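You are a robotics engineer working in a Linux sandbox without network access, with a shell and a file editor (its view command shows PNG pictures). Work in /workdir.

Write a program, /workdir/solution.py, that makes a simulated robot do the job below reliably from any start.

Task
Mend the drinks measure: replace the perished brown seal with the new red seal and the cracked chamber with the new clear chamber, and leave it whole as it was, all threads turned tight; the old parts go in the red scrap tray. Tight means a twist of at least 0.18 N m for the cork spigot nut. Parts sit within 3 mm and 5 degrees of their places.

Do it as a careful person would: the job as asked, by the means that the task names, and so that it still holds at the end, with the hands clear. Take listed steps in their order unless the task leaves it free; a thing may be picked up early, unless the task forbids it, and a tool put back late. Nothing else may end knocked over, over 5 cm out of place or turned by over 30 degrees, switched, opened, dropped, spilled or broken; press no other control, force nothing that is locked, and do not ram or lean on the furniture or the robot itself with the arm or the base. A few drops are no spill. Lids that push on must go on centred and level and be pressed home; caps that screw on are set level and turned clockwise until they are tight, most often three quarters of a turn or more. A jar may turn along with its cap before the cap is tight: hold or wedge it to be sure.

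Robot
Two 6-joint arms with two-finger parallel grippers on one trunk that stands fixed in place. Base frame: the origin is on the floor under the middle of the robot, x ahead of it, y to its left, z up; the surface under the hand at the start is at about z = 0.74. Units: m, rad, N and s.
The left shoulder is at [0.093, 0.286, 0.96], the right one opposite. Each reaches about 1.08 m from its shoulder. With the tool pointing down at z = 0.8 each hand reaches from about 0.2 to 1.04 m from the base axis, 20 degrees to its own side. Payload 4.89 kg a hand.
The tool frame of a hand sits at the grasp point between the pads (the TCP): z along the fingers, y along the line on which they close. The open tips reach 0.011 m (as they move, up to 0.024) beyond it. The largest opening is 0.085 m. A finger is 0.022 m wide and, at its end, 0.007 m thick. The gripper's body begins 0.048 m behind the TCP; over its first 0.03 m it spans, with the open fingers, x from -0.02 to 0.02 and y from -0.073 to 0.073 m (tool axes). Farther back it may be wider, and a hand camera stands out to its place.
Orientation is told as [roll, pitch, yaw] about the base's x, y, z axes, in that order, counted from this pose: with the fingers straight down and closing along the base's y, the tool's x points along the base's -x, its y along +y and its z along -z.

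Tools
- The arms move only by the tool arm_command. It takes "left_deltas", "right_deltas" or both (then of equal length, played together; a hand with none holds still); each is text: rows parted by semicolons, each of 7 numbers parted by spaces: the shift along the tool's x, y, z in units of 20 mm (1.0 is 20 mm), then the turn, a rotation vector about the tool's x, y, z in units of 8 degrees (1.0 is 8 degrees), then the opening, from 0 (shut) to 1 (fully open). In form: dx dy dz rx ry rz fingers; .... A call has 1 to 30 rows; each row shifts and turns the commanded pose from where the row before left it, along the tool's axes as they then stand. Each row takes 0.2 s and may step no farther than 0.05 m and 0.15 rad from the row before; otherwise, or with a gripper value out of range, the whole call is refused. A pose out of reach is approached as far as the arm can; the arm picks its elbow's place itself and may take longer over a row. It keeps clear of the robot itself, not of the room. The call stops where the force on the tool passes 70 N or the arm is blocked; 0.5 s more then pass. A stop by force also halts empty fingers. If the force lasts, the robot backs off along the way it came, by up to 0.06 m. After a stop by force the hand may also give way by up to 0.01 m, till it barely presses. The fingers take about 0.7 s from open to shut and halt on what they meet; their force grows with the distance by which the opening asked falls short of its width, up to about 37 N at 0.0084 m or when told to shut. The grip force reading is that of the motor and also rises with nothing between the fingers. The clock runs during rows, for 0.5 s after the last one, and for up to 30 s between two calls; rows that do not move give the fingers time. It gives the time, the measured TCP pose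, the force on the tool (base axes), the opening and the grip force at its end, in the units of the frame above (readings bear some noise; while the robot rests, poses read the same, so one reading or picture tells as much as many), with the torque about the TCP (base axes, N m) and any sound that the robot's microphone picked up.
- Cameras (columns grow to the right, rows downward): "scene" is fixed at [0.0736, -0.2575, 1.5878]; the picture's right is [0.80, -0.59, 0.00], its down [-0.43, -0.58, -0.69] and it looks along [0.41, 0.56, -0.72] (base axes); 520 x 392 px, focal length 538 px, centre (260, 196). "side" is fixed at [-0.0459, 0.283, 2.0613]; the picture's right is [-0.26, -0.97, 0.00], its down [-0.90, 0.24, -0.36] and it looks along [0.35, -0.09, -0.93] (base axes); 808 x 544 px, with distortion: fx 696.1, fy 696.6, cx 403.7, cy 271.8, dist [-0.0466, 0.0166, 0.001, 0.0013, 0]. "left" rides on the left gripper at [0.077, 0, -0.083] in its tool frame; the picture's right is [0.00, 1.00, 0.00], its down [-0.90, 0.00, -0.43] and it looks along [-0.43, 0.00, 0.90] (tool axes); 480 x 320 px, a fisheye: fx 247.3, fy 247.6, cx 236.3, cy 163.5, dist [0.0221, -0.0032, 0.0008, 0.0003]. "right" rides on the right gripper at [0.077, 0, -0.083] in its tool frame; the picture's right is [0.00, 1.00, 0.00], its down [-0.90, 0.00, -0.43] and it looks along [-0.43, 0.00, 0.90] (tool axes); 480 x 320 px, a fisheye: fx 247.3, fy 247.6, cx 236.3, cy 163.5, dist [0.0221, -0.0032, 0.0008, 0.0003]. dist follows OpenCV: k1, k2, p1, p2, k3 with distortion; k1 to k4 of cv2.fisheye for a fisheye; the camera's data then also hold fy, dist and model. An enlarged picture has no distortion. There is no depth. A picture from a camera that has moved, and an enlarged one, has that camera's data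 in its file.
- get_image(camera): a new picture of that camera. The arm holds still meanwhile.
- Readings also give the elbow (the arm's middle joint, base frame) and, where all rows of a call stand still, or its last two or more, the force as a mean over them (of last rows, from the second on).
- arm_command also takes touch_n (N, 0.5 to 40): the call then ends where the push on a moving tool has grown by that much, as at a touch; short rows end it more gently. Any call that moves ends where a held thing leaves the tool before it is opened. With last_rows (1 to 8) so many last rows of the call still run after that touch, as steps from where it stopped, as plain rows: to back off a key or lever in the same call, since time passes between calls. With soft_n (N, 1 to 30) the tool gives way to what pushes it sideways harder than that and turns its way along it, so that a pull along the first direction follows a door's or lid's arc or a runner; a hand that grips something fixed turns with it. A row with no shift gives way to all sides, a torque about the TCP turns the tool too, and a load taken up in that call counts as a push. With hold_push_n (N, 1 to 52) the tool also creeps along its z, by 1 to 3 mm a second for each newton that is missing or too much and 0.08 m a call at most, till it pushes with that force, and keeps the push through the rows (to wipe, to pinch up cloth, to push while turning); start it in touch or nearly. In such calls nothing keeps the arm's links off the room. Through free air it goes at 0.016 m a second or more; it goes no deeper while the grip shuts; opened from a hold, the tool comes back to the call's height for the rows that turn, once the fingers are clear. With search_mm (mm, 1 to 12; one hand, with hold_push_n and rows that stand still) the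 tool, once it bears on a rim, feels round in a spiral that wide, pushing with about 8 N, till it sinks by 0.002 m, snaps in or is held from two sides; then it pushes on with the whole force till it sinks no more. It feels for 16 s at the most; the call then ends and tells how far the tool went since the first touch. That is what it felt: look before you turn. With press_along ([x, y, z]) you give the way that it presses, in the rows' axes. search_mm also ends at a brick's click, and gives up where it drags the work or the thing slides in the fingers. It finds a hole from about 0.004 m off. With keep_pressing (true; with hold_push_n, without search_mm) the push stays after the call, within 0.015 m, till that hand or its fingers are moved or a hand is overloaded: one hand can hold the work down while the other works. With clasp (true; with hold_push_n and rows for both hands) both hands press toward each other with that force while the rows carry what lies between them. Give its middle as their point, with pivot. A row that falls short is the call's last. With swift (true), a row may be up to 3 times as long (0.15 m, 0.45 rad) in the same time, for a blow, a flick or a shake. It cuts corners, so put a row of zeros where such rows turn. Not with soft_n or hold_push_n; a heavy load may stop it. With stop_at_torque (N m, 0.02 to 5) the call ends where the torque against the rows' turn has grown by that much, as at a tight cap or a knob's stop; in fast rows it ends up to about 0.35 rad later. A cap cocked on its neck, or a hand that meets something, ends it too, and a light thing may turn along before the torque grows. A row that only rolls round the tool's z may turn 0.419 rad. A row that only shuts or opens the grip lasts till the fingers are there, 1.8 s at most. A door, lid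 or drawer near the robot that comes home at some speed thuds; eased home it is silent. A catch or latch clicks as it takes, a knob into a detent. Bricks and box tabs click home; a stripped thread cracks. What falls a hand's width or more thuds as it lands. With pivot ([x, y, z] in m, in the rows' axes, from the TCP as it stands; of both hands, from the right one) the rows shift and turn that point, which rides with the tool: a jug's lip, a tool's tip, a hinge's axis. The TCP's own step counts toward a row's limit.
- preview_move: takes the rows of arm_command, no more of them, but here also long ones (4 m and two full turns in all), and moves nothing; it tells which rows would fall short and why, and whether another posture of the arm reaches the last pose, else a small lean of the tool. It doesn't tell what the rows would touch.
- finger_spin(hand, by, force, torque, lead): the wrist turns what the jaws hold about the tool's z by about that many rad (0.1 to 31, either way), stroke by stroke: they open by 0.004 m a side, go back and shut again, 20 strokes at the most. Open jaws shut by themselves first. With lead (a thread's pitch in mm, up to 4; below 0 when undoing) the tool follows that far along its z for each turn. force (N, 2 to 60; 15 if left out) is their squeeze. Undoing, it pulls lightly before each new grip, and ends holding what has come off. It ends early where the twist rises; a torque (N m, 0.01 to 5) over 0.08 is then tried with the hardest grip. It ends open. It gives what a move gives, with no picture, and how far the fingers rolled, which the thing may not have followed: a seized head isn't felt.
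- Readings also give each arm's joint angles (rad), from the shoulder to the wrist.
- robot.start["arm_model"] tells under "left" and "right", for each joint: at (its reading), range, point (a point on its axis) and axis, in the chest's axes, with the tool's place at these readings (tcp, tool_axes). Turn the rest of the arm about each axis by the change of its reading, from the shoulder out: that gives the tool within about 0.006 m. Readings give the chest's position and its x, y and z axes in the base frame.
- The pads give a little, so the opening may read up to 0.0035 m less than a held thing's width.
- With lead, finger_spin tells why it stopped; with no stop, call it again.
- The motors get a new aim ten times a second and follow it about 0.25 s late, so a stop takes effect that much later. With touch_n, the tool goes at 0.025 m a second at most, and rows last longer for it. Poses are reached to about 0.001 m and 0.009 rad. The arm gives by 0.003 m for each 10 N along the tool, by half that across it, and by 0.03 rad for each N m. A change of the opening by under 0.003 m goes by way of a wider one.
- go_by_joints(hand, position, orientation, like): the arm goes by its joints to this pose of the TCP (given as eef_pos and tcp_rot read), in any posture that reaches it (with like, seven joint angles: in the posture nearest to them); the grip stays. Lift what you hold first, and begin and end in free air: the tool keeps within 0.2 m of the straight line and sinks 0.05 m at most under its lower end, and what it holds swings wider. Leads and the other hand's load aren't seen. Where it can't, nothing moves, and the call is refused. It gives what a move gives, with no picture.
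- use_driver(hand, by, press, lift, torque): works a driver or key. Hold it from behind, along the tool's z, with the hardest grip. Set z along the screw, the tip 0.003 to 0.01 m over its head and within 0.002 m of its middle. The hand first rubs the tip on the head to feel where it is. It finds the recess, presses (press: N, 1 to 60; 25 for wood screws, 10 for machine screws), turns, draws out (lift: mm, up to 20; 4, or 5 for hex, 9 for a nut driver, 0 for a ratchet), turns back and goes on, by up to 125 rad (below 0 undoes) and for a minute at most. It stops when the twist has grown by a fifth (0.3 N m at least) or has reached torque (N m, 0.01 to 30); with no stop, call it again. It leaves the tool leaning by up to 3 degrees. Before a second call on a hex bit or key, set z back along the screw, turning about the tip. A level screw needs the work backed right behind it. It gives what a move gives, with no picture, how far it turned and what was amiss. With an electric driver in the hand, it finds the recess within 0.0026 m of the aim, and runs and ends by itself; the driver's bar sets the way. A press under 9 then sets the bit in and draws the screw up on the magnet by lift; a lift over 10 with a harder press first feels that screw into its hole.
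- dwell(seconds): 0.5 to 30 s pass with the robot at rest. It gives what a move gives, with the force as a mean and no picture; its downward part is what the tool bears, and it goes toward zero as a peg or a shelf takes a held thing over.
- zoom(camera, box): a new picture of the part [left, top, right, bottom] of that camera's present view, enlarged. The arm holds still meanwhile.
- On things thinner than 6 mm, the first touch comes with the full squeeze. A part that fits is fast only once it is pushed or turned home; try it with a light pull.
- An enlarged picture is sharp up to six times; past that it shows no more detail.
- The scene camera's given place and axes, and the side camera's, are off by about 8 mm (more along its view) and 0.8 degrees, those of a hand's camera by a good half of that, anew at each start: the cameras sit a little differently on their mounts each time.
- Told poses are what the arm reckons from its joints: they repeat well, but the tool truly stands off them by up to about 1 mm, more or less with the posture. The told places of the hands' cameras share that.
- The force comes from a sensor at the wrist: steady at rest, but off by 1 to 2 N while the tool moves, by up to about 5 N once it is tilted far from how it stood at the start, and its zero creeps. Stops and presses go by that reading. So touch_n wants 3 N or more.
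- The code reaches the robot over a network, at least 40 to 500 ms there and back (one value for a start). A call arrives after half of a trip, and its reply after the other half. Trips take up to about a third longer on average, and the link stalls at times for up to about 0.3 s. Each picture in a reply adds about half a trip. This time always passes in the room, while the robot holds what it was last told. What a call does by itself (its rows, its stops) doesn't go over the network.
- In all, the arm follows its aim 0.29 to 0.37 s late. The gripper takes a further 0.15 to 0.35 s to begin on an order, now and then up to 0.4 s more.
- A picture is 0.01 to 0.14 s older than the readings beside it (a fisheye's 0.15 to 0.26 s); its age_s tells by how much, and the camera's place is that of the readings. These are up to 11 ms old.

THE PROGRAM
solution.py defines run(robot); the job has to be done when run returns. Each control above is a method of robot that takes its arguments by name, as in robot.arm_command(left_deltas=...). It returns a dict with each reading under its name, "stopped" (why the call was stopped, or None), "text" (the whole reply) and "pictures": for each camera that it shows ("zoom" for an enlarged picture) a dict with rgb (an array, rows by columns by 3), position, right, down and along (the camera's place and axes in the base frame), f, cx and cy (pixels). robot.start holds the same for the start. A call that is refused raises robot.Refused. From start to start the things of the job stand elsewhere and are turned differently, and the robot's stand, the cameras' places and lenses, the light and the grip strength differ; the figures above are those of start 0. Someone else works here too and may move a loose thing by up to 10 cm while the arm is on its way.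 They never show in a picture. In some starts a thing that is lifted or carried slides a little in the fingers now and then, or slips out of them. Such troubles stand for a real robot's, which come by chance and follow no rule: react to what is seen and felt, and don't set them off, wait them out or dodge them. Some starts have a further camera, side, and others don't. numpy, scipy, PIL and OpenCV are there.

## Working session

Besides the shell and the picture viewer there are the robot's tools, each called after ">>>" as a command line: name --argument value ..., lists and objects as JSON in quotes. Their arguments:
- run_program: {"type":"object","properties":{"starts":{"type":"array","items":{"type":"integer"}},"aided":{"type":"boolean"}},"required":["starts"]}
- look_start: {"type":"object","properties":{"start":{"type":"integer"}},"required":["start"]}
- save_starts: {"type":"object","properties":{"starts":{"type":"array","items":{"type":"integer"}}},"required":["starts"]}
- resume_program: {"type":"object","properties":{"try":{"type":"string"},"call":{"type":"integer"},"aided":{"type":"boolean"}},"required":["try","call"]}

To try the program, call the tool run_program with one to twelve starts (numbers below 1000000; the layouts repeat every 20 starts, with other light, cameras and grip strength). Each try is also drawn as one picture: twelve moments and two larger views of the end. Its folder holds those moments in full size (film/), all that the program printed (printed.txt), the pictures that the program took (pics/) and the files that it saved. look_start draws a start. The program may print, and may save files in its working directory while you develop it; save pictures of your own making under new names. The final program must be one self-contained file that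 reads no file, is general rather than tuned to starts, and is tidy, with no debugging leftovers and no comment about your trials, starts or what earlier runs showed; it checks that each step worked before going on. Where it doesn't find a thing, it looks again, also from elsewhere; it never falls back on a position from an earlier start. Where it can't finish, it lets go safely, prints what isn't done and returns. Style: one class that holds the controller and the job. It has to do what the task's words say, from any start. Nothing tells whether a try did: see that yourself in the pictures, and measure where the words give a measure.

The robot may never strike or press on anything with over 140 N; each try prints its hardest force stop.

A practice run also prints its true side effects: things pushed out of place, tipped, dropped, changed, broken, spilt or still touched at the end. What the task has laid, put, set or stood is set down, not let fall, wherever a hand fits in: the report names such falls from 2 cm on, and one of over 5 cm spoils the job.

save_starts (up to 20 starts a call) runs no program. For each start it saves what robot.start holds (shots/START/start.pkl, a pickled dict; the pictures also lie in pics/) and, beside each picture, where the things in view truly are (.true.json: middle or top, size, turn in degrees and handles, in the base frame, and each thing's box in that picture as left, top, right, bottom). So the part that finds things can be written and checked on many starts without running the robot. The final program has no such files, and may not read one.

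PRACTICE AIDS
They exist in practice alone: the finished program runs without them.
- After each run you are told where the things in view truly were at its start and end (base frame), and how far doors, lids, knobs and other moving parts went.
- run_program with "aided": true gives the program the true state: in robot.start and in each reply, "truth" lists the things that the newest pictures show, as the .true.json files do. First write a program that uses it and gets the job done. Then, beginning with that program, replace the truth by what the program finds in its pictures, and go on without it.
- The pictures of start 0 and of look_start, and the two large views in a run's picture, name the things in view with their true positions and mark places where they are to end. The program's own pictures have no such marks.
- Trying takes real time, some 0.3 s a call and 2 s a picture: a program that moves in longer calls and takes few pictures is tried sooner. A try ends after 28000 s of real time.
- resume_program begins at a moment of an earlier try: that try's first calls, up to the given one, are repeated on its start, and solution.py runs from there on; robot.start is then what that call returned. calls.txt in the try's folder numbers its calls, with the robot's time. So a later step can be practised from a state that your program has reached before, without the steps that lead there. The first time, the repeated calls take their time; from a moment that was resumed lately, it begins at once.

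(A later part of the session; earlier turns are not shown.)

>>> run_program --starts '[1059,2060,3061,4062,5063,6064,7065,8066,9067,10068]'

```text
start 1059: the program ran to its end; ended at 715 s after 356 calls; force stops 0; side effects: none; picture: runs/033_start1059/film.png
truly, at the start (base frame, m): new red seal middle [0.565, -0.018, 0.747], turned -171.0 degrees; new clear chamber middle [0.446, 0.032, 0.764], turned 79.0 degrees; chrome chamber top middle [0.502, 0.16, 0.863], turned -90.0 degrees; cork spigot nut middle [0.502, 0.16, 0.891], turned -90.0 degrees; perished brown seal middle [0.502, 0.16, 0.813], turned -90.0 degrees; cracked chamber middle [0.502, 0.16, 0.838], turned -90.0 degrees; red scrap tray top [0.465, 0.37, 0.744], turned -121.0 degrees; black thumb nut middle [0.452, -0.1, 0.747], turned -90.0 degrees; blue trolley deck middle [0.557, -0.18, 0.752], turned -93.0 degrees; black thumb nut middle [0.452, -0.152, 0.747], turned -90.0 degrees; yellow cup peg middle [0.352, -0.113, 0.774], turned -90.0 degrees; yellow cup peg middle [0.352, -0.145, 0.774], turned -90.0 degrees; black thumb nut middle [0.452, -0.204, 0.747], turned -90.0 degrees; measure leaflet middle [0.794, 0.148, 0.873], turned -99.0 degrees; yellow cup peg middle [0.352, -0.177, 0.774], turned -90.0 degrees; small wooden peg block middle [0.352, -0.145, 0.747], turned -90.0 degrees
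truly, at the end (base frame, m): new red seal middle [0.502, 0.16, 0.813], turned -171.0 degrees; new clear chamber middle [0.502, 0.16, 0.838], turned 79.0 degrees; chrome chamber top middle [0.502, 0.16, 0.863], turned -89.0 degrees; cork spigot nut middle [0.502, 0.16, 0.891], turned 78.0 degrees; perished brown seal middle [0.442, 0.39, 0.751], turned -90.0 degrees; cracked chamber middle [0.491, 0.353, 0.768], turned -90.0 degrees; red scrap tray top [0.465, 0.37, 0.744], turned -121.0 degrees; red scrap tray middle [0.465, 0.37, 0.752], turned -121.0 degrees; trolley leaflet middle [0.766, -0.395, 0.873], turned -90.0 degrees; black axle plate middle [0.472, -0.395, 0.768], turned -90.0 degrees; black thumb nut middle [0.452, -0.256, 0.747], turned -90.0 degrees; blue trolley deck middle [0.557, -0.18, 0.752], turned -93.0 degrees; black thumb nut middle [0.452, -0.204, 0.747], turned -90.0 degrees; cork cup pad middle [0.352, -0.27, 0.748], turned -90.0 degrees; black thumb nut middle [0.452, -0.152, 0.747], turned -90.0 degrees; yellow cup peg middle [0.352, -0.177, 0.774], turned -90.0 degrees
The measure is mended.

start 2060: the program ran to its end; ended at 585 s after 353 calls; force stops 0; side effects: none; picture: runs/033_start2060/film.png
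truly, at the start (base frame, m): new red seal middle [0.527, 0.005, 0.747], turned -154.0 degrees; new clear chamber middle [0.378, 0.145, 0.764], turned -112.0 degrees; chrome chamber top middle [0.452, 0.16, 0.863], turned -90.0 degrees; cork spigot nut middle [0.452, 0.16, 0.891], turned -90.0 degrees; perished brown seal middle [0.452, 0.16, 0.813], turned -90.0 degrees; cracked chamber middle [0.452, 0.16, 0.838], turned -90.0 degrees; red scrap tray top [0.398, 0.372, 0.744], turned -115.0 degrees; red scrap tray middle [0.398, 0.372, 0.752], turned -115.0 degrees; measure leaflet middle [0.72, 0.107, 0.873], turned -90.0 degrees; black thumb nut middle [0.402, -0.1, 0.747], turned -90.0 degrees; yellow cup peg middle [0.302, -0.113, 0.774], turned -90.0 degrees
truly, at the end (base frame, m): new red seal middle [0.452, 0.16, 0.813], turned -154.0 degrees; new clear chamber middle [0.452, 0.16, 0.838], turned -112.0 degrees; chrome chamber top middle [0.452, 0.16, 0.863], turned -90.0 degrees; cork spigot nut middle [0.452, 0.16, 0.891], turned 90.0 degrees; perished brown seal middle [0.373, 0.388, 0.751], turned -133.0 degrees; cracked chamber middle [0.425, 0.36, 0.768], turned -90.0 degrees; red scrap tray top [0.399, 0.372, 0.744], turned -115.0 degrees; red scrap tray middle [0.399, 0.372, 0.752], turned -115.0 degrees; black thumb nut middle [0.402, -0.256, 0.747], turned -90.0 degrees; trolley leaflet middle [0.716, -0.395, 0.873], turned -90.0 degrees; blue trolley deck middle [0.507, -0.18, 0.752], turned -93.0 degrees; black thumb nut middle [0.402, -0.204, 0.747], turned -90.0 degrees; black axle plate middle [0.422, -0.395, 0.768], turned -90.0 degrees; yellow cup peg middle [0.302, -0.177, 0.774], turned -90.0 degrees; black thumb nut middle [0.402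, -0.152, 0.747], turned -90.0 degrees; yellow cup peg middle [0.302, -0.145, 0.774], turned -90.0 degrees
The measure is mended.

start 3061: the program ran to its end; ended at 682 s after 367 calls; force stops 0; side effects: none; picture: runs/033_start3061/film.png
truly, at the start (base frame, m): new red seal middle [0.351, 0.174, 0.747], turned 116.0 degrees; new clear chamber middle [0.506, 0.022, 0.764], turned -51.0 degrees; chrome chamber top middle [0.452, 0.21, 0.863], turned -90.0 degrees; cork spigot nut middle [0.452, 0.21, 0.891], turned -90.0 degrees; perished brown seal middle [0.452, 0.21, 0.813], turned -90.0 degrees; cracked chamber middle [0.452, 0.21, 0.838], turned -90.0 degrees; red scrap tray top [0.464, 0.418, 0.744], turned -77.0 degrees; black thumb nut middle [0.402, -0.05, 0.747], turned -90.0 degrees; yellow cup peg middle [0.302, -0.063, 0.774], turned -90.0 degrees; red scrap tray middle [0.464, 0.418, 0.752], turned -77.0 degrees; yellow cup peg middle [0.302, -0.095, 0.774], turned -90.0 degrees; black thumb nut middle [0.402, -0.102, 0.747], turned -90.0 degrees; blue trolley deck middle [0.507, -0.13, 0.752], turned -93.0 degrees
truly, at the end (base frame, m): new red seal middle [0.452, 0.21, 0.813], turned 123.0 degrees; new clear chamber middle [0.452, 0.21, 0.838], turned -51.0 degrees; chrome chamber top middle [0.452, 0.21, 0.863], turned -89.0 degrees; cork spigot nut middle [0.452, 0.21, 0.891], turned 97.0 degrees; perished brown seal middle [0.435, 0.405, 0.751], turned -104.0 degrees; cracked chamber middle [0.49, 0.425, 0.768], turned -90.0 degrees; red scrap tray top [0.464, 0.418, 0.744], turned -77.0 degrees; red scrap tray middle [0.464, 0.418, 0.752], turned -77.0 degrees; trolley leaflet middle [0.716,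 -0.345, 0.873], turned -90.0 degrees; black axle plate middle [0.422, -0.345, 0.768], turned -90.0 degrees; black thumb nut middle [0.402, -0.206, 0.747], turned -90.0 degrees; measure leaflet middle [0.737, 0.184, 0.873], turned -84.0 degrees
The measure is mended.

start 4062: the program ran to its end; ended at 605 s after 353 calls; force stops 0; side effects: none; picture: runs/033_start4062/film.png
truly, at the start (base frame, m): new red seal middle [0.44, 0.203, 0.747], turned -16.0 degrees; new clear chamber middle [0.527, 0.131, 0.764], turned 61.0 degrees; chrome chamber top middle [0.552, 0.26, 0.863], turned -90.0 degrees; cork spigot nut middle [0.552, 0.26, 0.891], turned -90.0 degrees; perished brown seal middle [0.552, 0.26, 0.813], turned -90.0 degrees; cracked chamber middle [0.552, 0.26, 0.838], turned -90.0 degrees; red scrap tray top [0.516, 0.471, 0.744], turned -66.0 degrees; yellow cup peg middle [0.402, -0.013, 0.774], turned -90.0 degrees; yellow cup peg middle [0.402, -0.045, 0.774], turned -90.0 degrees; yellow cup peg middle [0.402, -0.077, 0.774], turned -90.0 degrees; red scrap tray middle [0.516, 0.471, 0.752], turned -66.0 degrees; black thumb nut middle [0.502, 0.0, 0.747], turned -90.0 degrees; black thumb nut middle [0.502, -0.052, 0.747], turned -90.0 degrees; small wooden peg block middle [0.402, -0.045, 0.747], turned -90.0 degrees; black thumb nut middle [0.502, -0.104, 0.747], turned -90.0 degrees; blue trolley deck middle [0.607, -0.08, 0.752], turned -93.0 degrees
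truly, at the end (base frame, m): new red seal middle [0.552, 0.26, 0.813], turned -16.0 degrees; new clear chamber middle [0.552, 0.26, 0.838], turned 58.0 degrees; chrome chamber top middle [0.552, 0.26, 0.863], turned -90.0 degrees; cork spigot nut middle [0.552, 0.26, 0.891], turned 104.0 degrees; perished brown seal middle [0.49, 0.457, 0.751], turned -89.0 degrees; cracked chamber middle [0.542, 0.486, 0.768], turned -90.0 degrees; red scrap tray top [0.516, 0.471, 0.744], turned -66.0 degrees; red scrap tray middle [0.516, 0.471, 0.752], turned -66.0 degrees; black axle plate middle [0.522, -0.295, 0.768], turned -90.0 degrees; cork cup pad middle [0.402, -0.17, 0.748], turned -90.0 degrees; black thumb nut middle [0.502, -0.156, 0.747], turned -90.0 degrees; measure leaflet middle [0.814, 0.349, 0.873], turned -74.0 degrees; yellow cup peg middle [0.402, -0.077, 0.774], turned -90.0 degrees; slotted aluminium rail middle [0.392, -0.5, 0.75], turned -92.0 degrees; black thumb nut middle [0.502, -0.104, 0.747], turned -90.0 degrees; yellow cup peg middle [0.402, -0.045, 0.774], turned -90.0 degrees
The measure is mended.

start 5063: the program ran to its end; ended at 601 s after 353 calls; force stops 0; side effects: none; picture: runs/033_start5063/film.png
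truly, at the start (base frame, m): new red seal middle [0.391, 0.157, 0.747], turned 158.0 degrees; new clear chamber middle [0.585, 0.063, 0.764], turned -41.0 degrees; chrome chamber top middle [0.502, 0.21, 0.863], turned -90.0 degrees; cork spigot nut middle [0.502, 0.21, 0.891], turned -90.0 degrees; perished brown seal middle [0.502, 0.21, 0.813], turned -90.0 degrees; cracked chamber middle [0.502, 0.21, 0.838], turned -90.0 degrees; red scrap tray top [0.491, 0.367, 0.744], turned -62.0 degrees; yellow cup peg middle [0.352, -0.063, 0.774], turned -90.0 degrees; black thumb nut middle [0.452, -0.05, 0.747], turned -90.0 degrees; yellow cup peg middle [0.352, -0.095, 0.774], turned -90.0 degrees; yellow cup peg middle [0.352, -0.127, 0.774], turned -90.0 degrees; black thumb nut middle [0.452, -0.102, 0.747], turned -90.0 degrees; red scrap tray middle [0.491, 0.367, 0.752], turned -62.0 degrees
truly, at the end (base frame, m): new red seal middle [0.502, 0.21, 0.813], turned 158.0 degrees; new clear chamber middle [0.502, 0.21, 0.838], turned -41.0 degrees; chrome chamber top middle [0.502, 0.21, 0.863], turned -90.0 degrees; cork spigot nut middle [0.502, 0.21, 0.891], turned 98.0 degrees; perished brown seal middle [0.46, 0.365, 0.751], turned -104.0 degrees; cracked chamber middle [0.518, 0.379, 0.768], turned -90.0 degrees; red scrap tray top [0.491, 0.367, 0.744], turned -62.0 degrees; red scrap tray middle [0.491, 0.367, 0.752], turned -62.0 degrees; measure leaflet middle [0.755, 0.233, 0.873], turned -86.0 degrees; black axle plate middle [0.472, -0.345, 0.768], turned -90.0 degrees; black thumb nut middle [0.452, -0.206, 0.747], turned -90.0 degrees; yellow cup peg middle [0.352, -0.127, 0.774], turned -90.0 degrees; black thumb nut middle [0.452, -0.154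, 0.747], turned -90.0 degrees; cork cup pad middle [0.352, -0.22, 0.748], turned -90.0 degrees; yellow cup peg middle [0.352, -0.095, 0.774], turned -90.0 degrees; blue trolley deck middle [0.557, -0.13, 0.752], turned -93.0 degrees
The measure is mended.

start 6064: the program ran to its end; ended at 700 s after 396 calls; force stops 0; side effects: none; picture: runs/033_start6064/film.png
truly, at the start (base frame, m): new red seal middle [0.326, 0.158, 0.747], turned -62.0 degrees; new clear chamber middle [0.445, 0.027, 0.764], turned -134.0 degrees; chrome chamber top middle [0.452, 0.16, 0.863], turned -90.0 degrees; cork spigot nut middle [0.452, 0.16, 0.891], turned -90.0 degrees; perished brown seal middle [0.452, 0.16, 0.813], turned -90.0 degrees; cracked chamber middle [0.452, 0.16, 0.838], turned -90.0 degrees; red scrap tray top [0.419, 0.351, 0.744], turned -70.0 degrees; red scrap tray middle [0.419, 0.351, 0.752], turned -70.0 degrees; black thumb nut middle [0.402, -0.1, 0.747], turned -90.0 degrees; yellow cup peg middle [0.302, -0.113, 0.774], turned -90.0 degrees; black thumb nut middle [0.402, -0.152, 0.747], turned -90.0 degrees; yellow cup peg middle [0.302, -0.145, 0.774], turned -90.0 degrees; blue trolley deck middle [0.507, -0.18, 0.752], turned -93.0 degrees; measure leaflet middle [0.711, 0.138, 0.873], turned -88.0 degrees; yellow cup peg middle [0.302, -0.177, 0.774], turned -90.0 degrees; black thumb nut middle [0.402, -0.204, 0.747], turned -90.0 degrees
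truly, at the end (base frame, m): new red seal middle [0.452, 0.16, 0.813], turned -59.0 degrees; new clear chamber middle [0.452, 0.16, 0.838], turned -134.0 degrees; chrome chamber top middle [0.451, 0.16, 0.863], turned -118.0 degrees; cork spigot nut middle [0.452, 0.16, 0.891], turned 72.0 degrees; perished brown seal middle [0.392, 0.332, 0.751], turned -32.0 degrees; cracked chamber middle [0.445, 0.363, 0.768], turned -90.0 degrees; red scrap tray top [0.419, 0.351, 0.744], turned -70.0 degrees; red scrap tray middle [0.419, 0.351, 0.752], turned -70.0 degrees; trolley leaflet middle [0.716, -0.395, 0.873], turned -90.0 degrees; black axle plate middle [0.422, -0.395, 0.768], turned -90.0 degrees; black thumb nut middle [0.402, -0.256, 0.747], turned -90.0 degrees; black thumb nut middle [0.402, -0.204, 0.747], turned -90.0 degrees; blue trolley deck middle [0.507, -0.18, 0.752], turned -93.0 degrees; yellow cup peg middle [0.302, -0.177, 0.774], turned -90.0 degrees; cork cup pad middle [0.302, -0.27, 0.748], turned -90.0 degrees; black thumb nut middle [0.402, -0.152, 0.747], turned -90.0 degrees
chrome top: it is no longer between the fingers
chrome top: it needs a fresh grip
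The measure is mended.

start 7065: the program ran to its end; ended at 647 s after 354 calls; force stops 0; side effects: none; picture: runs/033_start7065/film.png
truly, at the start (base frame, m): new red seal middle [0.486, 0.057, 0.747], turned 144.0 degrees; new clear chamber middle [0.624, 0.132, 0.764], turned -144.0 degrees; chrome chamber top middle [0.552, 0.21, 0.863], turned -90.0 degrees; cork spigot nut middle [0.552, 0.21, 0.891], turned -90.0 degrees; perished brown seal middle [0.552, 0.21, 0.813], turned -90.0 degrees; cracked chamber middle [0.552, 0.21, 0.838], turned -90.0 degrees; red scrap tray top [0.522, 0.381, 0.744], turned -101.0 degrees; yellow cup peg middle [0.402, -0.063, 0.774], turned -90.0 degrees; yellow cup peg middle [0.402, -0.095, 0.774], turned -90.0 degrees; yellow cup peg middle [0.402, -0.127, 0.774], turned -90.0 degrees; red scrap tray middle [0.522, 0.381, 0.752], turned -101.0 degrees; black thumb nut middle [0.502, -0.05, 0.747], turned -90.0 degrees; black thumb nut middle [0.502, -0.102, 0.747], turned -90.0 degrees; small wooden peg block middle [0.402, -0.095, 0.747], turned -90.0 degrees; black thumb nut middle [0.502, -0.154, 0.747], turned -90.0 degrees; blue trolley deck middle [0.607, -0.13, 0.752], turned -93.0 degrees
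truly, at the end (base frame, m): new red seal middle [0.552, 0.21, 0.813], turned 145.0 degrees; new clear chamber middle [0.552, 0.21, 0.838], turned -144.0 degrees; chrome chamber top middle [0.552, 0.21, 0.863], turned -90.0 degrees; cork spigot nut middle [0.552, 0.21, 0.891], turned 91.0 degrees; perished brown seal middle [0.495, 0.395, 0.751], turned -133.0 degrees; cracked chamber middle [0.55, 0.375, 0.768], turned -84.0 degrees; red scrap tray top [0.522, 0.381, 0.744], turned -101.0 degrees; red scrap tray middle [0.522, 0.381, 0.752], turned -101.0 degrees; black axle plate middle [0.522, -0.345, 0.768], turned -90.0 degrees; measure leaflet middle [0.77, 0.21, 0.873], turned -90.0 degrees; cork cup pad middle [0.402, -0.22, 0.748], turned -90.0 degrees; black thumb nut middle [0.502, -0.206, 0.747], turned -90.0 degrees; yellow cup peg middle [0.402, -0.127, 0.774], turned -90.0 degrees; black thumb nut middle [0.502, -0.154, 0.747], turned -90.0 degrees; yellow cup peg middle [0.402, -0.095, 0.774], turned -90.0 degrees
The measure is mended.

start 8066: the program ran to its end; ended at 682 s after 396 calls; force stops 0; side effects: none; picture: runs/033_start8066/film.png
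truly, at the start (base frame, m): new red seal middle [0.356, 0.2, 0.747], turned -159.0 degrees; new clear chamber middle [0.33, 0.301, 0.764], turned 23.0 degrees; chrome chamber top middle [0.452, 0.26, 0.863], turned -90.0 degrees; cork spigot nut middle [0.452, 0.26, 0.891], turned -90.0 degrees; perished brown seal middle [0.452, 0.26, 0.813], turned -90.0 degrees; cracked chamber middle [0.452, 0.26, 0.838], turned -90.0 degrees; red scrap tray top [0.386, 0.432, 0.744], turned -71.0 degrees; yellow cup peg middle [0.302, -0.013, 0.774], turned -90.0 degrees; yellow cup peg middle [0.302, -0.045, 0.774], turned -90.0 degrees; yellow cup peg middle [0.302, -0.077, 0.774], turned -90.0 degrees; black thumb nut middle [0.402, 0.0, 0.747], turned -90.0 degrees; black thumb nut middle [0.402, -0.052, 0.747], turned -90.0 degrees; red scrap tray middle [0.386, 0.432, 0.752], turned -71.0 degrees
truly, at the end (base frame, m): new red seal middle [0.452, 0.26, 0.813], turned -159.0 degrees; new clear chamber middle [0.452, 0.26, 0.838], turned 27.0 degrees; chrome chamber top middle [0.451, 0.26, 0.863], turned -84.0 degrees; cork spigot nut middle [0.452, 0.26, 0.891], turned 111.0 degrees; perished brown seal middle [0.361, 0.415, 0.751], turned -33.0 degrees; cracked chamber middle [0.413, 0.443, 0.768], turned -90.0 degrees; red scrap tray top [0.386, 0.432, 0.744], turned -71.0 degrees; red scrap tray middle [0.386, 0.432, 0.752], turned -71.0 degrees; black axle plate middle [0.422, -0.295, 0.768], turned -90.0 degrees; black thumb nut middle [0.402, -0.156, 0.747], turned -90.0 degrees; cork cup pad middle [0.302, -0.17, 0.748], turned -90.0 degrees; yellow cup peg middle [0.302, -0.077, 0.774], turned -90.0 degrees
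new chamber: it is no longer between the fingers
new chamber: it needs a fresh grip
The measure is mended.

start 9067: the program ran to its end; ended at 691 s after 352 calls; force stops 0; side effects: none; picture: runs/033_start9067/film.png
truly, at the start (base frame, m): new red seal middle [0.519, 0.075, 0.747], turned -148.0 degrees; new clear chamber middle [0.371, 0.293, 0.764], turned -65.0 degrees; chrome chamber top middle [0.502, 0.26, 0.863], turned -90.0 degrees; cork spigot nut middle [0.502, 0.26, 0.891], turned -90.0 degrees; perished brown seal middle [0.502, 0.26, 0.813], turned -90.0 degrees; cracked chamber middle [0.502, 0.26, 0.838], turned -90.0 degrees; red scrap tray top [0.523, 0.45, 0.744], turned -83.0 degrees; blue trolley deck middle [0.557, -0.08, 0.752], turned -93.0 degrees; black thumb nut middle [0.452, 0.0, 0.747], turned -90.0 degrees; black thumb nut middle [0.452, -0.052, 0.747], turned -90.0 degrees; yellow cup peg middle [0.352, -0.013, 0.774], turned -90.0 degrees; black thumb nut middle [0.452, -0.104, 0.747], turned -90.0 degrees; yellow cup peg middle [0.352, -0.045, 0.774], turned -90.0 degrees; yellow cup peg middle [0.352, -0.077, 0.774], turned -90.0 degrees; black thumb nut middle [0.452, -0.156, 0.747], turned -90.0 degrees; measure leaflet middle [0.791, 0.229, 0.873], turned -102.0 degrees
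truly, at the end (base frame, m): new red seal middle [0.502, 0.26, 0.813], turned -148.0 degrees; new clear chamber middle [0.502, 0.261, 0.838], turned -65.0 degrees; chrome chamber top middle [0.502, 0.26, 0.863], turned -90.0 degrees; cork spigot nut middle [0.502, 0.26, 0.891], turned 92.0 degrees; perished brown seal middle [0.492, 0.438, 0.751], turned -47.0 degrees; cracked chamber middle [0.549, 0.453, 0.768], turned -90.0 degrees; red scrap tray top [0.523, 0.45, 0.744], turned -83.0 degrees; trolley leaflet middle [0.766, -0.295, 0.873], turned -90.0 degrees; red scrap tray middle [0.523, 0.45, 0.752], turned -83.0 degrees; black axle plate middle [0.472, -0.295, 0.768], turned -90.0 degrees; black thumb nut middle [0.452, -0.156, 0.747], turned -90.0 degrees; blue trolley deck middle [0.557, -0.08, 0.752], turned -93.0 degrees; black thumb nut middle [0.452, -0.104, 0.747], turned -90.0 degrees; cork cup pad middle [0.352, -0.17, 0.748], turned -90.0 degrees; black thumb nut middle [0.452, -0.052, 0.747], turned -90.0 degrees; yellow cup peg middle [0.352, -0.077, 0.774], turned -90.0 degrees
The measure is mended.

start 10068: the program ran to its end; ended at 623 s after 354 calls; force stops 0; side effects: none; picture: runs/033_start10068/film.png
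truly, at the start (base frame, m): new red seal middle [0.611, 0.113, 0.747], turned 69.0 degrees; new clear chamber middle [0.468, 0.164, 0.764], turned -34.0 degrees; chrome chamber top middle [0.552, 0.26, 0.863], turned -90.0 degrees; cork spigot nut middle [0.552, 0.26, 0.891], turned -90.0 degrees; perished brown seal middle [0.552, 0.26, 0.813], turned -90.0 degrees; cracked chamber middle [0.552, 0.26, 0.838], turned -90.0 degrees; red scrap tray top [0.478, 0.431, 0.744], turned -96.0 degrees; red scrap tray middle [0.478, 0.431, 0.752], turned -96.0 degrees; yellow cup peg middle [0.402, -0.013, 0.774], turned -90.0 degrees; yellow cup peg middle [0.402, -0.045, 0.774], turned -90.0 degrees; yellow cup peg middle [0.402, -0.077, 0.774], turned -90.0 degrees; black thumb nut middle [0.502, 0.0, 0.747], turned -90.0 degrees; black thumb nut middle [0.502, -0.052, 0.747], turned -90.0 degrees; small wooden peg block middle [0.402, -0.045, 0.747], turned -90.0 degrees; black thumb nut middle [0.502, -0.104, 0.747], turned -90.0 degrees; measure leaflet middle [0.818, 0.385, 0.873], turned -92.0 degrees
truly, at the end (base frame, m): new red seal middle [0.552, 0.26, 0.813], turned 69.0 degrees; new clear chamber middle [0.552, 0.26, 0.838], turned -34.0 degrees; chrome chamber top middle [0.552, 0.26, 0.863], turned -89.0 degrees; cork spigot nut middle [0.552, 0.26, 0.891], turned 97.0 degrees; perished brown seal middle [0.45, 0.445, 0.751], turned -133.0 degrees; cracked chamber middle [0.507, 0.428, 0.768], turned -90.0 degrees; red scrap tray top [0.478, 0.431, 0.744], turned -96.0 degrees; red scrap tray middle [0.478, 0.431, 0.752], turned -96.0 degrees; black axle plate middle [0.522, -0.295, 0.768], turned -90.0 degrees; cork cup pad middle [0.402, -0.17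, 0.748], turned -90.0 degrees; black thumb nut middle [0.502, -0.156, 0.747], turned -90.0 degrees; yellow cup peg middle [0.402, -0.077, 0.774], turned -90.0 degrees; black thumb nut middle [0.502, -0.104, 0.747], turned -90.0 degrees; yellow cup peg middle [0.402, -0.045, 0.774], turned -90.0 degrees; measure leaflet middle [0.818, 0.385, 0.873], turned -92.0 degrees
The measure is mended.
```

View /workdir/runs/033_start8066/film.png

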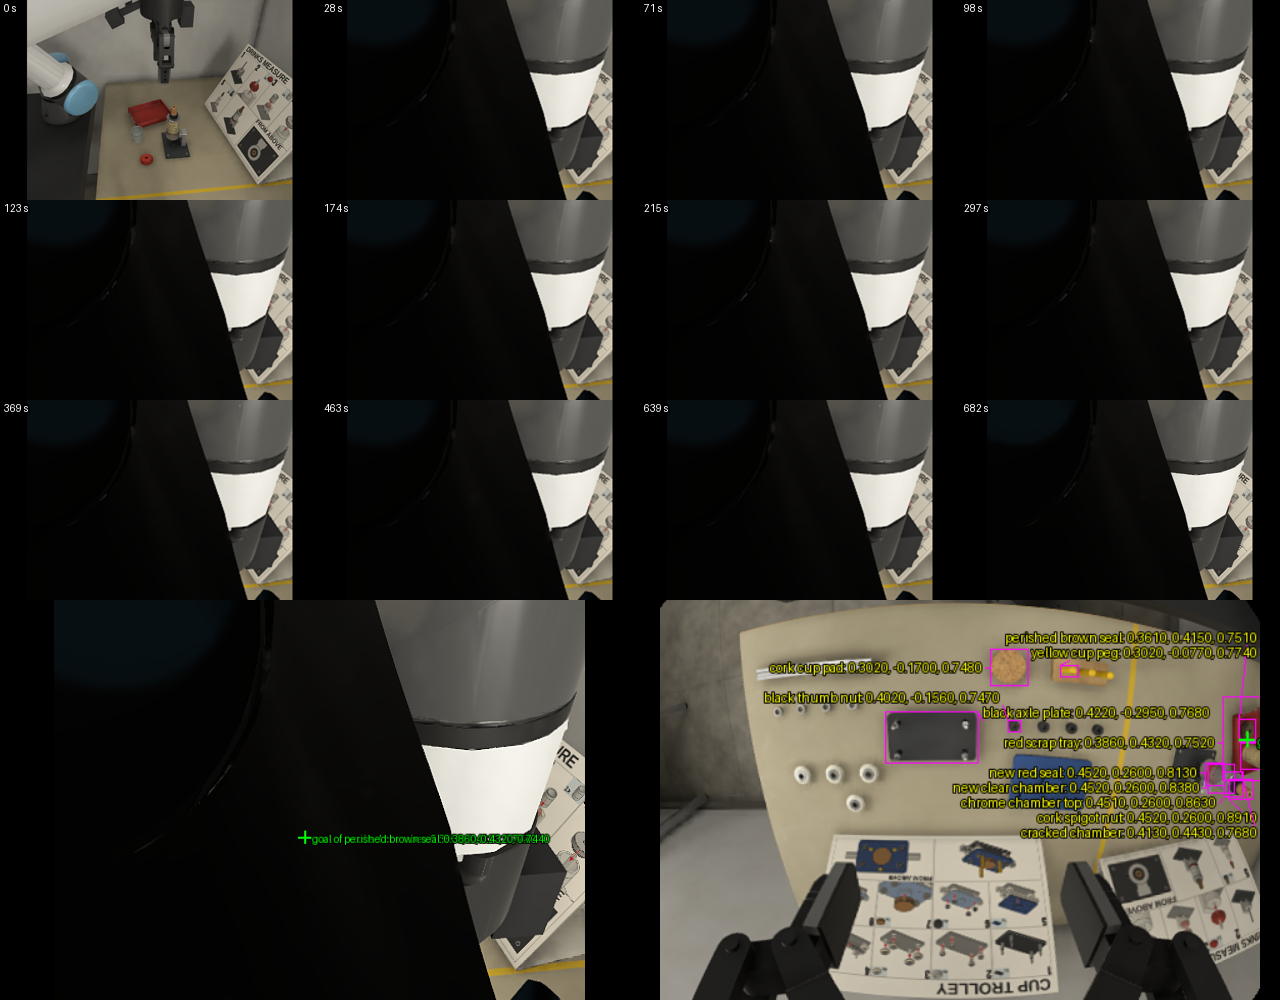

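>>> run_program --starts '[311069,422070,533071,644072,755073,866074,977075,188076,299077,700078]'

```text
start 311069: the program ran to its end; ended at 606 s after 355 calls; force stops 0; side effects: none; picture: runs/034_start311069/film.png
truly, at the start (base frame, m): new red seal middle [0.47, -0.033, 0.747], turned 170.0 degrees; new clear chamber middle [0.559, 0.035, 0.764], turned 147.0 degrees; chrome chamber top middle [0.502, 0.16, 0.863], turned -90.0 degrees; cork spigot nut middle [0.502, 0.16, 0.891], turned -90.0 degrees; perished brown seal middle [0.502, 0.16, 0.813], turned -90.0 degrees; cracked chamber middle [0.502, 0.16, 0.838], turned -90.0 degrees; red scrap tray top [0.505, 0.323, 0.744], turned -65.0 degrees; blue trolley deck middle [0.557, -0.18, 0.752], turned -93.0 degrees; black thumb nut middle [0.452, -0.1, 0.747], turned -90.0 degrees; black thumb nut middle [0.452, -0.152, 0.747], turned -90.0 degrees; yellow cup peg middle [0.352, -0.113, 0.774], turned -90.0 degrees; black thumb nut middle [0.452, -0.204, 0.747], turned -90.0 degrees; yellow cup peg middle [0.352, -0.145, 0.774], turned -90.0 degrees; red scrap tray middle [0.505, 0.323, 0.752], turned -65.0 degrees; yellow cup peg middle [0.352, -0.177, 0.774], turned -90.0 degrees; black thumb nut middle [0.452, -0.256, 0.747], turned -90.0 degrees
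truly, at the end (base frame, m): new red seal middle [0.502, 0.16, 0.813], turned 169.0 degrees; new clear chamber middle [0.502, 0.159, 0.838], turned 147.0 degrees; chrome chamber top middle [0.502, 0.16, 0.863], turned -90.0 degrees; cork spigot nut middle [0.502, 0.16, 0.891], turned 136.0 degrees; perished brown seal middle [0.477, 0.31, 0.751], turned -90.0 degrees; cracked chamber middle [0.532, 0.335, 0.768], turned -90.0 degrees; red scrap tray top [0.505, 0.323, 0.744], turned -65.0 degrees; red scrap tray middle [0.505, 0.323, 0.752], turned -65.0 degrees; trolley leaflet middle [0.766, -0.395, 0.873], turned -90.0 degrees; black axle plate middle [0.472, -0.395, 0.768], turned -90.0 degrees; black thumb nut middle [0.452, -0.256, 0.747], turned -90.0 degrees; blue trolley deck middle [0.557, -0.18, 0.752], turned -93.0 degrees; black thumb nut middle [0.452, -0.204, 0.747], turned -90.0 degrees; cork cup pad middle [0.352, -0.27, 0.748], turned -90.0 degrees; measure leaflet middle [0.783, 0.125, 0.873], turned -102.0 degrees; yellow cup peg middle [0.352, -0.177, 0.774], turned -90.0 degrees
The measure is mended.

start 422070: the program ran to its end; ended at 580 s after 355 calls; force stops 0; side effects: none; picture: runs/034_start422070/film.png
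truly, at the start (base frame, m): new red seal middle [0.512, -0.041, 0.747], turned -95.0 degrees; new clear chamber middle [0.43, -0.019, 0.764], turned -45.0 degrees; chrome chamber top middle [0.502, 0.16, 0.863], turned -90.0 degrees; cork spigot nut middle [0.502, 0.16, 0.891], turned -90.0 degrees; perished brown seal middle [0.502, 0.16, 0.813], turned -90.0 degrees; cracked chamber middle [0.502, 0.16, 0.838], turned -90.0 degrees; red scrap tray top [0.496, 0.36, 0.744], turned -79.0 degrees; red scrap tray middle [0.496, 0.36, 0.752], turned -79.0 degrees; yellow cup peg middle [0.352, -0.113, 0.774], turned -90.0 degrees; black thumb nut middle [0.452, -0.1, 0.747], turned -90.0 degrees; yellow cup peg middle [0.352, -0.145, 0.774], turned -90.0 degrees; yellow cup peg middle [0.352, -0.177, 0.774], turned -90.0 degrees; black thumb nut middle [0.452, -0.152, 0.747], turned -90.0 degrees; blue trolley deck middle [0.557, -0.18, 0.752], turned -93.0 degrees; small wooden peg block middle [0.352, -0.145, 0.747], turned -90.0 degrees; black thumb nut middle [0.452, -0.204, 0.747], turned -90.0 degrees
truly, at the end (base frame, m): new red seal middle [0.503, 0.16, 0.813], turned -96.0 degrees; new clear chamber middle [0.502, 0.16, 0.838], turned -44.0 degrees; chrome chamber top middle [0.502, 0.16, 0.863], turned -90.0 degrees; cork spigot nut middle [0.502, 0.16, 0.891], turned 84.0 degrees; perished brown seal middle [0.467, 0.345, 0.751], turned -47.0 degrees; cracked chamber middle [0.522, 0.367, 0.768], turned -90.0 degrees; red scrap tray top [0.496, 0.36, 0.744], turned -79.0 degrees; red scrap tray middle [0.496, 0.36, 0.752], turned -79.0 degrees; black axle plate middle [0.472, -0.395, 0.768], turned -90.0 degrees; black thumb nut middle [0.452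, -0.256, 0.747], turned -90.0 degrees; cork cup pad middle [0.352, -0.27, 0.748], turned -90.0 degrees; black thumb nut middle [0.452, -0.204, 0.747], turned -90.0 degrees; yellow cup peg middle [0.352, -0.177, 0.774], turned -90.0 degrees; yellow cup peg middle [0.352, -0.145, 0.774], turned -90.0 degrees; blue trolley deck middle [0.557, -0.18, 0.752], turned -93.0 degrees; trolley leaflet middle [0.766, -0.395, 0.873], turned -90.0 degrees
The measure is mended.

start 533071: the program ran to its end; ended at 694 s after 353 calls; force stops 0; side effects: none; picture: runs/034_start533071/film.png
truly, at the start (base frame, m): new red seal middle [0.624, 0.289, 0.747], turned 151.0 degrees; new clear chamber middle [0.387, 0.176, 0.764], turned -5.0 degrees; chrome chamber top middle [0.552, 0.21, 0.863], turned -90.0 degrees; cork spigot nut middle [0.552, 0.21, 0.891], turned -90.0 degrees; perished brown seal middle [0.552, 0.21, 0.813], turned -90.0 degrees; cracked chamber middle [0.552, 0.21, 0.838], turned -90.0 degrees; red scrap tray top [0.482, 0.413, 0.744], turned -77.0 degrees; yellow cup peg middle [0.402, -0.063, 0.774], turned -90.0 degrees; yellow cup peg middle [0.402, -0.095, 0.774], turned -90.0 degrees; yellow cup peg middle [0.402, -0.127, 0.774], turned -90.0 degrees; black thumb nut middle [0.502, -0.05, 0.747], turned -90.0 degrees; black thumb nut middle [0.502, -0.102, 0.747], turned -90.0 degrees; small wooden peg block middle [0.402, -0.095, 0.747], turned -90.0 degrees; black thumb nut middle [0.502, -0.154, 0.747], turned -90.0 degrees; red scrap tray middle [0.482, 0.413, 0.752], turned -77.0 degrees; blue trolley deck middle [0.607, -0.13, 0.752], turned -93.0 degrees
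truly, at the end (base frame, m): new red seal middle [0.552, 0.21, 0.813], turned 140.0 degrees; new clear chamber middle [0.552, 0.21, 0.838], turned -5.0 degrees; chrome chamber top middle [0.552, 0.21, 0.863], turned -90.0 degrees; cork spigot nut middle [0.552, 0.21, 0.891], turned 143.0 degrees; perished brown seal middle [0.458, 0.395, 0.751], turned 156.0 degrees; cracked chamber middle [0.51, 0.422, 0.768], turned -89.0 degrees; red scrap tray top [0.482, 0.413, 0.744], turned -77.0 degrees; red scrap tray middle [0.482, 0.413, 0.752], turned -77.0 degrees; black axle plate middle [0.522, -0.345, 0.768], turned -90.0 degrees; black thumb nut middle [0.502, -0.206, 0.747], turned -90.0 degrees; cork cup pad middle [0.402, -0.22, 0.748], turned -90.0 degrees; yellow cup peg middle [0.402, -0.127, 0.774], turned -90.0 degrees; black thumb nut middle [0.502, -0.154, 0.747], turned -90.0 degrees; yellow cup peg middle [0.402, -0.095, 0.774], turned -90.0 degrees; black thumb nut middle [0.502, -0.102, 0.747], turned -90.0 degrees; yellow cup peg middle [0.402, -0.063, 0.774], turned -90.0 degrees
The measure is mended.

start 644072: the program ran to its end; ended at 648 s after 354 calls; force stops 0; side effects: none; picture: runs/034_start644072/film.png
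truly, at the start (base frame, m): new red seal middle [0.289, 0.082, 0.747], turned -139.0 degrees; new clear chamber middle [0.381, 0.059, 0.764], turned 147.0 degrees; chrome chamber top middle [0.452, 0.16, 0.863], turned -90.0 degrees; cork spigot nut middle [0.452, 0.16, 0.891], turned -90.0 degrees; perished brown seal middle [0.452, 0.16, 0.813], turned -90.0 degrees; cracked chamber middle [0.452, 0.16, 0.838], turned -90.0 degrees; red scrap tray top [0.442, 0.353, 0.744], turned -74.0 degrees; red scrap tray middle [0.442, 0.353, 0.752], turned -74.0 degrees; measure leaflet middle [0.67, 0.221, 0.873], turned -86.0 degrees; black thumb nut middle [0.402, -0.1, 0.747], turned -90.0 degrees; yellow cup peg middle [0.302, -0.113, 0.774], turned -90.0 degrees; yellow cup peg middle [0.302, -0.145, 0.774], turned -90.0 degrees; black thumb nut middle [0.402, -0.152, 0.747], turned -90.0 degrees
truly, at the end (base frame, m): new red seal middle [0.452, 0.16, 0.813], turned -139.0 degrees; new clear chamber middle [0.452, 0.16, 0.838], turned 147.0 degrees; chrome chamber top middle [0.452, 0.16, 0.863], turned -90.0 degrees; cork spigot nut middle [0.452, 0.16, 0.891], turned 82.0 degrees; perished brown seal middle [0.418, 0.332, 0.751], turned -33.0 degrees; cracked chamber middle [0.47, 0.363, 0.768], turned -90.0 degrees; red scrap tray top [0.442, 0.353, 0.744], turned -74.0 degrees; red scrap tray middle [0.442, 0.353, 0.752], turned -74.0 degrees; measure leaflet middle [0.67, 0.221, 0.873], turned -86.0 degrees; trolley leaflet middle [0.716, -0.395, 0.873], turned -90.0 degrees; black axle plate middle [0.422, -0.395, 0.768], turned -90.0 degrees; black thumb nut middle [0.402, -0.256, 0.747], turned -90.0 degrees
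The measure is mended.

start 755073: the program ran to its end; ended at 556 s after 350 calls; force stops 0; side effects: none; picture: runs/034_start755073/film.png
truly, at the start (base frame, m): new red seal middle [0.387, 0.188, 0.747], turned 25.0 degrees; new clear chamber middle [0.403, -0.017, 0.764], turned -3.0 degrees; chrome chamber top middle [0.452, 0.16, 0.863], turned -90.0 degrees; cork spigot nut middle [0.452, 0.16, 0.891], turned -90.0 degrees; perished brown seal middle [0.452, 0.16, 0.813], turned -90.0 degrees; cracked chamber middle [0.452, 0.16, 0.838], turned -90.0 degrees; red scrap tray top [0.357, 0.339, 0.744], turned -78.0 degrees; black thumb nut middle [0.402, -0.1, 0.747], turned -90.0 degrees; yellow cup peg middle [0.302, -0.113, 0.774], turned -90.0 degrees; black thumb nut middle [0.402, -0.152, 0.747], turned -90.0 degrees; yellow cup peg middle [0.302, -0.145, 0.774], turned -90.0 degrees; blue trolley deck middle [0.507, -0.18, 0.752], turned -93.0 degrees; yellow cup peg middle [0.302, -0.177, 0.774], turned -90.0 degrees; black thumb nut middle [0.402, -0.204, 0.747], turned -90.0 degrees; small wooden peg block middle [0.302, -0.145, 0.747], turned -90.0 degrees; black thumb nut middle [0.402, -0.256, 0.747], turned -90.0 degrees
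truly, at the end (base frame, m): new red seal middle [0.452, 0.16, 0.813], turned 25.0 degrees; new clear chamber middle [0.451, 0.16, 0.838], turned -3.0 degrees; chrome chamber top middle [0.452, 0.16, 0.863], turned -89.0 degrees; cork spigot nut middle [0.452, 0.16, 0.891], turned 88.0 degrees; perished brown seal middle [0.328, 0.328, 0.751], turned -104.0 degrees; cracked chamber middle [0.383, 0.348, 0.768], turned -90.0 degrees; red scrap tray top [0.357, 0.339, 0.744], turned -78.0 degrees; red scrap tray middle [0.357, 0.339, 0.752], turned -78.0 degrees; black axle plate middle [0.422, -0.395, 0.768], turned -90.0 degrees; trolley leaflet middle [0.716, -0.395, 0.873], turned -90.0 degrees; black thumb nut middle [0.402, -0.256, 0.747], turned -90.0 degrees; black thumb nut middle [0.402, -0.204, 0.747], turned -90.0 degrees; blue trolley deck middle [0.507, -0.18, 0.752], turned -93.0 degrees; cork cup pad middle [0.302, -0.27, 0.748], turned -90.0 degrees; yellow cup peg middle [0.302, -0.177, 0.774], turned -90.0 degrees; black thumb nut middle [0.402, -0.152, 0.747], turned -90.0 degrees
The measure is mended.

start 866074: the program ran to its end; ended at 601 s after 355 calls; force stops 0; side effects: none; picture: runs/034_start866074/film.png
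truly, at the start (base frame, m): new red seal middle [0.362, 0.044, 0.747], turned 109.0 degrees; new clear chamber middle [0.535, 0.038, 0.764], turned -24.0 degrees; chrome chamber top middle [0.452, 0.16, 0.863], turned -90.0 degrees; cork spigot nut middle [0.452, 0.16, 0.891], turned -90.0 degrees; perished brown seal middle [0.452, 0.16, 0.813], turned -90.0 degrees; cracked chamber middle [0.452, 0.16, 0.838], turned -90.0 degrees; red scrap tray top [0.51, 0.319, 0.744], turned -77.0 degrees; measure leaflet middle [0.723, 0.073, 0.873], turned -90.0 degrees; black thumb nut middle [0.402, -0.1, 0.747], turned -90.0 degrees; yellow cup peg middle [0.302, -0.113, 0.774], turned -90.0 degrees
truly, at the end (base frame, m): new red seal middle [0.452, 0.16, 0.813], turned 109.0 degrees; new clear chamber middle [0.452, 0.16, 0.838], turned -24.0 degrees; chrome chamber top middle [0.452, 0.16, 0.863], turned -85.0 degrees; cork spigot nut middle [0.452, 0.16, 0.891], turned 76.0 degrees; perished brown seal middle [0.485, 0.302, 0.751], turned -33.0 degrees; cracked chamber middle [0.539, 0.328, 0.768], turned -90.0 degrees; red scrap tray top [0.51, 0.319, 0.744], turned -77.0 degrees; red scrap tray middle [0.51, 0.319, 0.752], turned -77.0 degrees; measure leaflet middle [0.723, 0.073, 0.873], turned -90.0 degrees; trolley leaflet middle [0.716, -0.395, 0.873], turned -90.0 degrees; black thumb nut middle [0.402, -0.256, 0.747], turned -90.0 degrees; black axle plate middle [0.422, -0.395, 0.768], turned -90.0 degrees; black thumb nut middle [0.402, -0.204, 0.747], turned -90.0 degrees; blue trolley deck middle [0.507, -0.18, 0.752], turned -93.0 degrees
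The measure is mended.

start 977075: the program ran to its end; ended at 718 s after 355 calls; force stops 0; side effects: none; picture: runs/034_start977075/film.png
truly, at the start (base frame, m): new red seal middle [0.383, 0.018, 0.747], turned 84.0 degrees; new clear chamber middle [0.578, 0.085, 0.764], turned -10.0 degrees; chrome chamber top middle [0.502, 0.16, 0.863], turned -90.0 degrees; cork spigot nut middle [0.502, 0.16, 0.891], turned -90.0 degrees; perished brown seal middle [0.502, 0.16, 0.813], turned -90.0 degrees; cracked chamber middle [0.502, 0.16, 0.838], turned -90.0 degrees; red scrap tray top [0.432, 0.349, 0.744], turned -107.0 degrees; red scrap tray middle [0.432, 0.349, 0.752], turned -107.0 degrees; yellow cup peg middle [0.352, -0.113, 0.774], turned -90.0 degrees; yellow cup peg middle [0.352, -0.145, 0.774], turned -90.0 degrees; yellow cup peg middle [0.352, -0.177, 0.774], turned -90.0 degrees; black thumb nut middle [0.452, -0.1, 0.747], turned -90.0 degrees
truly, at the end (base frame, m): new red seal middle [0.502, 0.16, 0.813], turned 79.0 degrees; new clear chamber middle [0.502, 0.16, 0.838], turned 1.0 degrees; chrome chamber top middle [0.502, 0.16, 0.863], turned -82.0 degrees; cork spigot nut middle [0.502, 0.16, 0.891], turned 78.0 degrees; perished brown seal middle [0.407, 0.37, 0.751], turned 25.0 degrees; cracked chamber middle [0.461, 0.34, 0.768], turned -90.0 degrees; red scrap tray top [0.432, 0.349, 0.744], turned -107.0 degrees; red scrap tray middle [0.432, 0.349, 0.752], turned -107.0 degrees; yellow cup peg middle [0.352, -0.177, 0.774], turned -90.0 degrees; cork cup pad middle [0.352, -0.27, 0.748], turned -90.0 degrees; measure leaflet middle [0.772, 0.286, 0.873], turned -76.0 degrees; black axle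 plate middle [0.472, -0.395, 0.768], turned -90.0 degrees; black thumb nut middle [0.452, -0.256, 0.747], turned -90.0 degrees
The measure is mended.

start 188076: the program ran to its end; ended at 604 s after 353 calls; force stops 0; side effects: none; picture: runs/034_start188076/film.png
truly, at the start (base frame, m): new red seal middle [0.394, -0.001, 0.747], turned 123.0 degrees; new clear chamber middle [0.522, 0.032, 0.764], turned -87.0 degrees; chrome chamber top middle [0.502, 0.16, 0.863], turned -90.0 degrees; cork spigot nut middle [0.502, 0.16, 0.891], turned -90.0 degrees; perished brown seal middle [0.502, 0.16, 0.813], turned -90.0 degrees; cracked chamber middle [0.502, 0.16, 0.838], turned -90.0 degrees; red scrap tray top [0.383, 0.156, 0.744], turned 170.0 degrees; yellow cup peg middle [0.352, -0.113, 0.774], turned -90.0 degrees; yellow cup peg middle [0.352, -0.145, 0.774], turned -90.0 degrees; measure leaflet middle [0.793, 0.218, 0.873], turned -100.0 degrees; yellow cup peg middle [0.352, -0.177, 0.774], turned -90.0 degrees; black thumb nut middle [0.452, -0.1, 0.747], turned -90.0 degrees; black thumb nut middle [0.452, -0.152, 0.747], turned -90.0 degrees; black thumb nut middle [0.452, -0.204, 0.747], turned -90.0 degrees; blue trolley deck middle [0.557, -0.18, 0.752], turned -93.0 degrees; small wooden peg block middle [0.352, -0.145, 0.747], turned -90.0 degrees
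truly, at the end (base frame, m): new red seal middle [0.502, 0.16, 0.813], turned 124.0 degrees; new clear chamber middle [0.501, 0.16, 0.838], turned -86.0 degrees; chrome chamber top middle [0.502, 0.16, 0.863], turned -90.0 degrees; cork spigot nut middle [0.502, 0.16, 0.891], turned 132.0 degrees; perished brown seal middle [0.37, 0.127, 0.751], turned -47.0 degrees; cracked chamber middle [0.386, 0.182, 0.768], turned -47.0 degrees; red scrap tray top [0.383, 0.156, 0.744], turned 170.0 degrees; red scrap tray middle [0.383, 0.156, 0.752], turned 170.0 degrees; yellow cup peg middle [0.352, -0.113, 0.774], turned -90.0 degrees; yellow cup peg middle [0.352, -0.145, 0.774], turned -90.0 degrees; black thumb nut middle [0.452, -0.1, 0.747], turned -90.0 degrees; black axle plate middle [0.472, -0.395, 0.768], turned -90.0 degrees; yellow cup peg middle [0.352, -0.177, 0.774], turned -90.0 degrees; small wooden peg block middle [0.352, -0.145, 0.747], turned -90.0 degrees; black thumb nut middle [0.452, -0.152, 0.747], turned -90.0 degrees
The measure is mended.

start 299077: the program ran to its end; ended at 721 s after 353 calls; force stops 0; side effects: none; picture: runs/034_start299077/film.png
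truly, at the start (base frame, m): new red seal middle [0.365, 0.184, 0.747], turned 139.0 degrees; new clear chamber middle [0.539, 0.303, 0.764], turned 110.0 degrees; chrome chamber top middle [0.452, 0.21, 0.863], turned -90.0 degrees; cork spigot nut middle [0.452, 0.21, 0.891], turned -90.0 degrees; perished brown seal middle [0.452, 0.21, 0.813], turned -90.0 degrees; cracked chamber middle [0.452, 0.21, 0.838], turned -90.0 degrees; red scrap tray top [0.356, 0.339, 0.744], turned -67.0 degrees; black thumb nut middle [0.402, -0.05, 0.747], turned -90.0 degrees; yellow cup peg middle [0.302, -0.063, 0.774], turned -90.0 degrees; red scrap tray middle [0.356, 0.339, 0.752], turned -67.0 degrees; black thumb nut middle [0.402, -0.102, 0.747], turned -90.0 degrees; yellow cup peg middle [0.302, -0.095, 0.774], turned -90.0 degrees; blue trolley deck middle [0.507, -0.13, 0.752], turned -93.0 degrees; yellow cup peg middle [0.302, -0.127, 0.774], turned -90.0 degrees; black thumb nut middle [0.402, -0.154, 0.747], turned -90.0 degrees; small wooden peg block middle [0.302, -0.095, 0.747], turned -90.0 degrees
truly, at the end (base frame, m): new red seal middle [0.452, 0.21, 0.813], turned 139.0 degrees; new clear chamber middle [0.452, 0.21, 0.838], turned 109.0 degrees; chrome chamber top middle [0.452, 0.21, 0.863], turned -90.0 degrees; cork spigot nut middle [0.452, 0.21, 0.891], turned 71.0 degrees; perished brown seal middle [0.328, 0.328, 0.751], turned -90.0 degrees; cracked chamber middle [0.383, 0.352, 0.768], turned -90.0 degrees; red scrap tray top [0.356, 0.339, 0.744], turned -67.0 degrees; red scrap tray middle [0.356, 0.339, 0.752], turned -67.0 degrees; black axle plate middle [0.422, -0.345, 0.768], turned -90.0 degrees; black thumb nut middle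 [0.402, -0.206, 0.747], turned -90.0 degrees; trolley leaflet middle [0.716, -0.345, 0.873], turned -90.0 degrees; black thumb nut middle [0.402, -0.154, 0.747], turned -90.0 degrees; blue trolley deck middle [0.507, -0.13, 0.752], turned -93.0 degrees; yellow cup peg middle [0.302, -0.127, 0.774], turned -90.0 degrees; cork cup pad middle [0.302, -0.22, 0.748], turned -90.0 degrees; black thumb nut middle [0.402, -0.102, 0.747], turned -90.0 degrees
The measure is mended.

start 700078: the program ran to its end; ended at 853 s after 475 calls; force stops 0; side effects: none; picture: runs/034_start700078/film.png
truly, at the start (base frame, m): new red seal middle [0.354, -0.005, 0.747], turned -65.0 degrees; new clear chamber middle [0.6, 0.195, 0.764], turned -110.0 degrees; chrome chamber top middle [0.502, 0.16, 0.863], turned -90.0 degrees; cork spigot nut middle [0.502, 0.16, 0.891], turned -90.0 degrees; perished brown seal middle [0.502, 0.16, 0.813], turned -90.0 degrees; cracked chamber middle [0.502, 0.16, 0.838], turned -90.0 degrees; red scrap tray top [0.541, 0.33, 0.744], turned -127.0 degrees; yellow cup peg middle [0.352, -0.113, 0.774], turned -90.0 degrees; red scrap tray middle [0.541, 0.33, 0.752], turned -127.0 degrees; yellow cup peg middle [0.352, -0.145, 0.774], turned -90.0 degrees; black thumb nut middle [0.452, -0.1, 0.747], turned -90.0 degrees; yellow cup peg middle [0.352, -0.177, 0.774], turned -90.0 degrees; black thumb nut middle [0.452, -0.152, 0.747], turned -90.0 degrees; blue trolley deck middle [0.557, -0.18, 0.752], turned -93.0 degrees; black thumb nut middle [0.452, -0.204, 0.747], turned -90.0 degrees; small wooden peg block middle [0.352, -0.145, 0.747], turned -90.0 degrees
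truly, at the end (base frame, m): new red seal middle [0.502, 0.16, 0.813], turned -78.0 degrees; new clear chamber middle [0.502, 0.16, 0.838], turned -111.0 degrees; chrome chamber top middle [0.502, 0.16, 0.863], turned 9.0 degrees; cork spigot nut middle [0.502, 0.16, 0.891], turned 122.0 degrees; perished brown seal middle [0.509, 0.337, 0.751], turned -83.0 degrees; cracked chamber middle [0.563, 0.309, 0.768], turned -104.0 degrees; red scrap tray top [0.541, 0.33, 0.744], turned -127.0 degrees; red scrap tray middle [0.541, 0.33, 0.752], turned -127.0 degrees; black axle plate middle [0.472, -0.395, 0.768], turned -90.0 degrees; measure leaflet middle [0.796, 0.259, 0.873], turned -100.0 degrees; black thumb nut middle [0.452, -0.256, 0.747], turned -90.0 degrees; cork cup pad middle [0.352, -0.27, 0.748], turned -90.0 degrees; black thumb nut middle [0.452, -0.204, 0.747], turned -90.0 degrees; yellow cup peg middle [0.352, -0.177, 0.774], turned -90.0 degrees; trolley leaflet middle [0.766, -0.395, 0.873], turned -90.0 degrees; blue trolley deck middle [0.557, -0.18, 0.752], turned -93.0 degrees
new seal: it is no longer between the fingers
chrome top: it slipped out of the fingers
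chrome top: it is no longer between the fingers
chrome top: it is no longer between the fingers
chrome top: it needs a fresh grip
The measure is mended.
```

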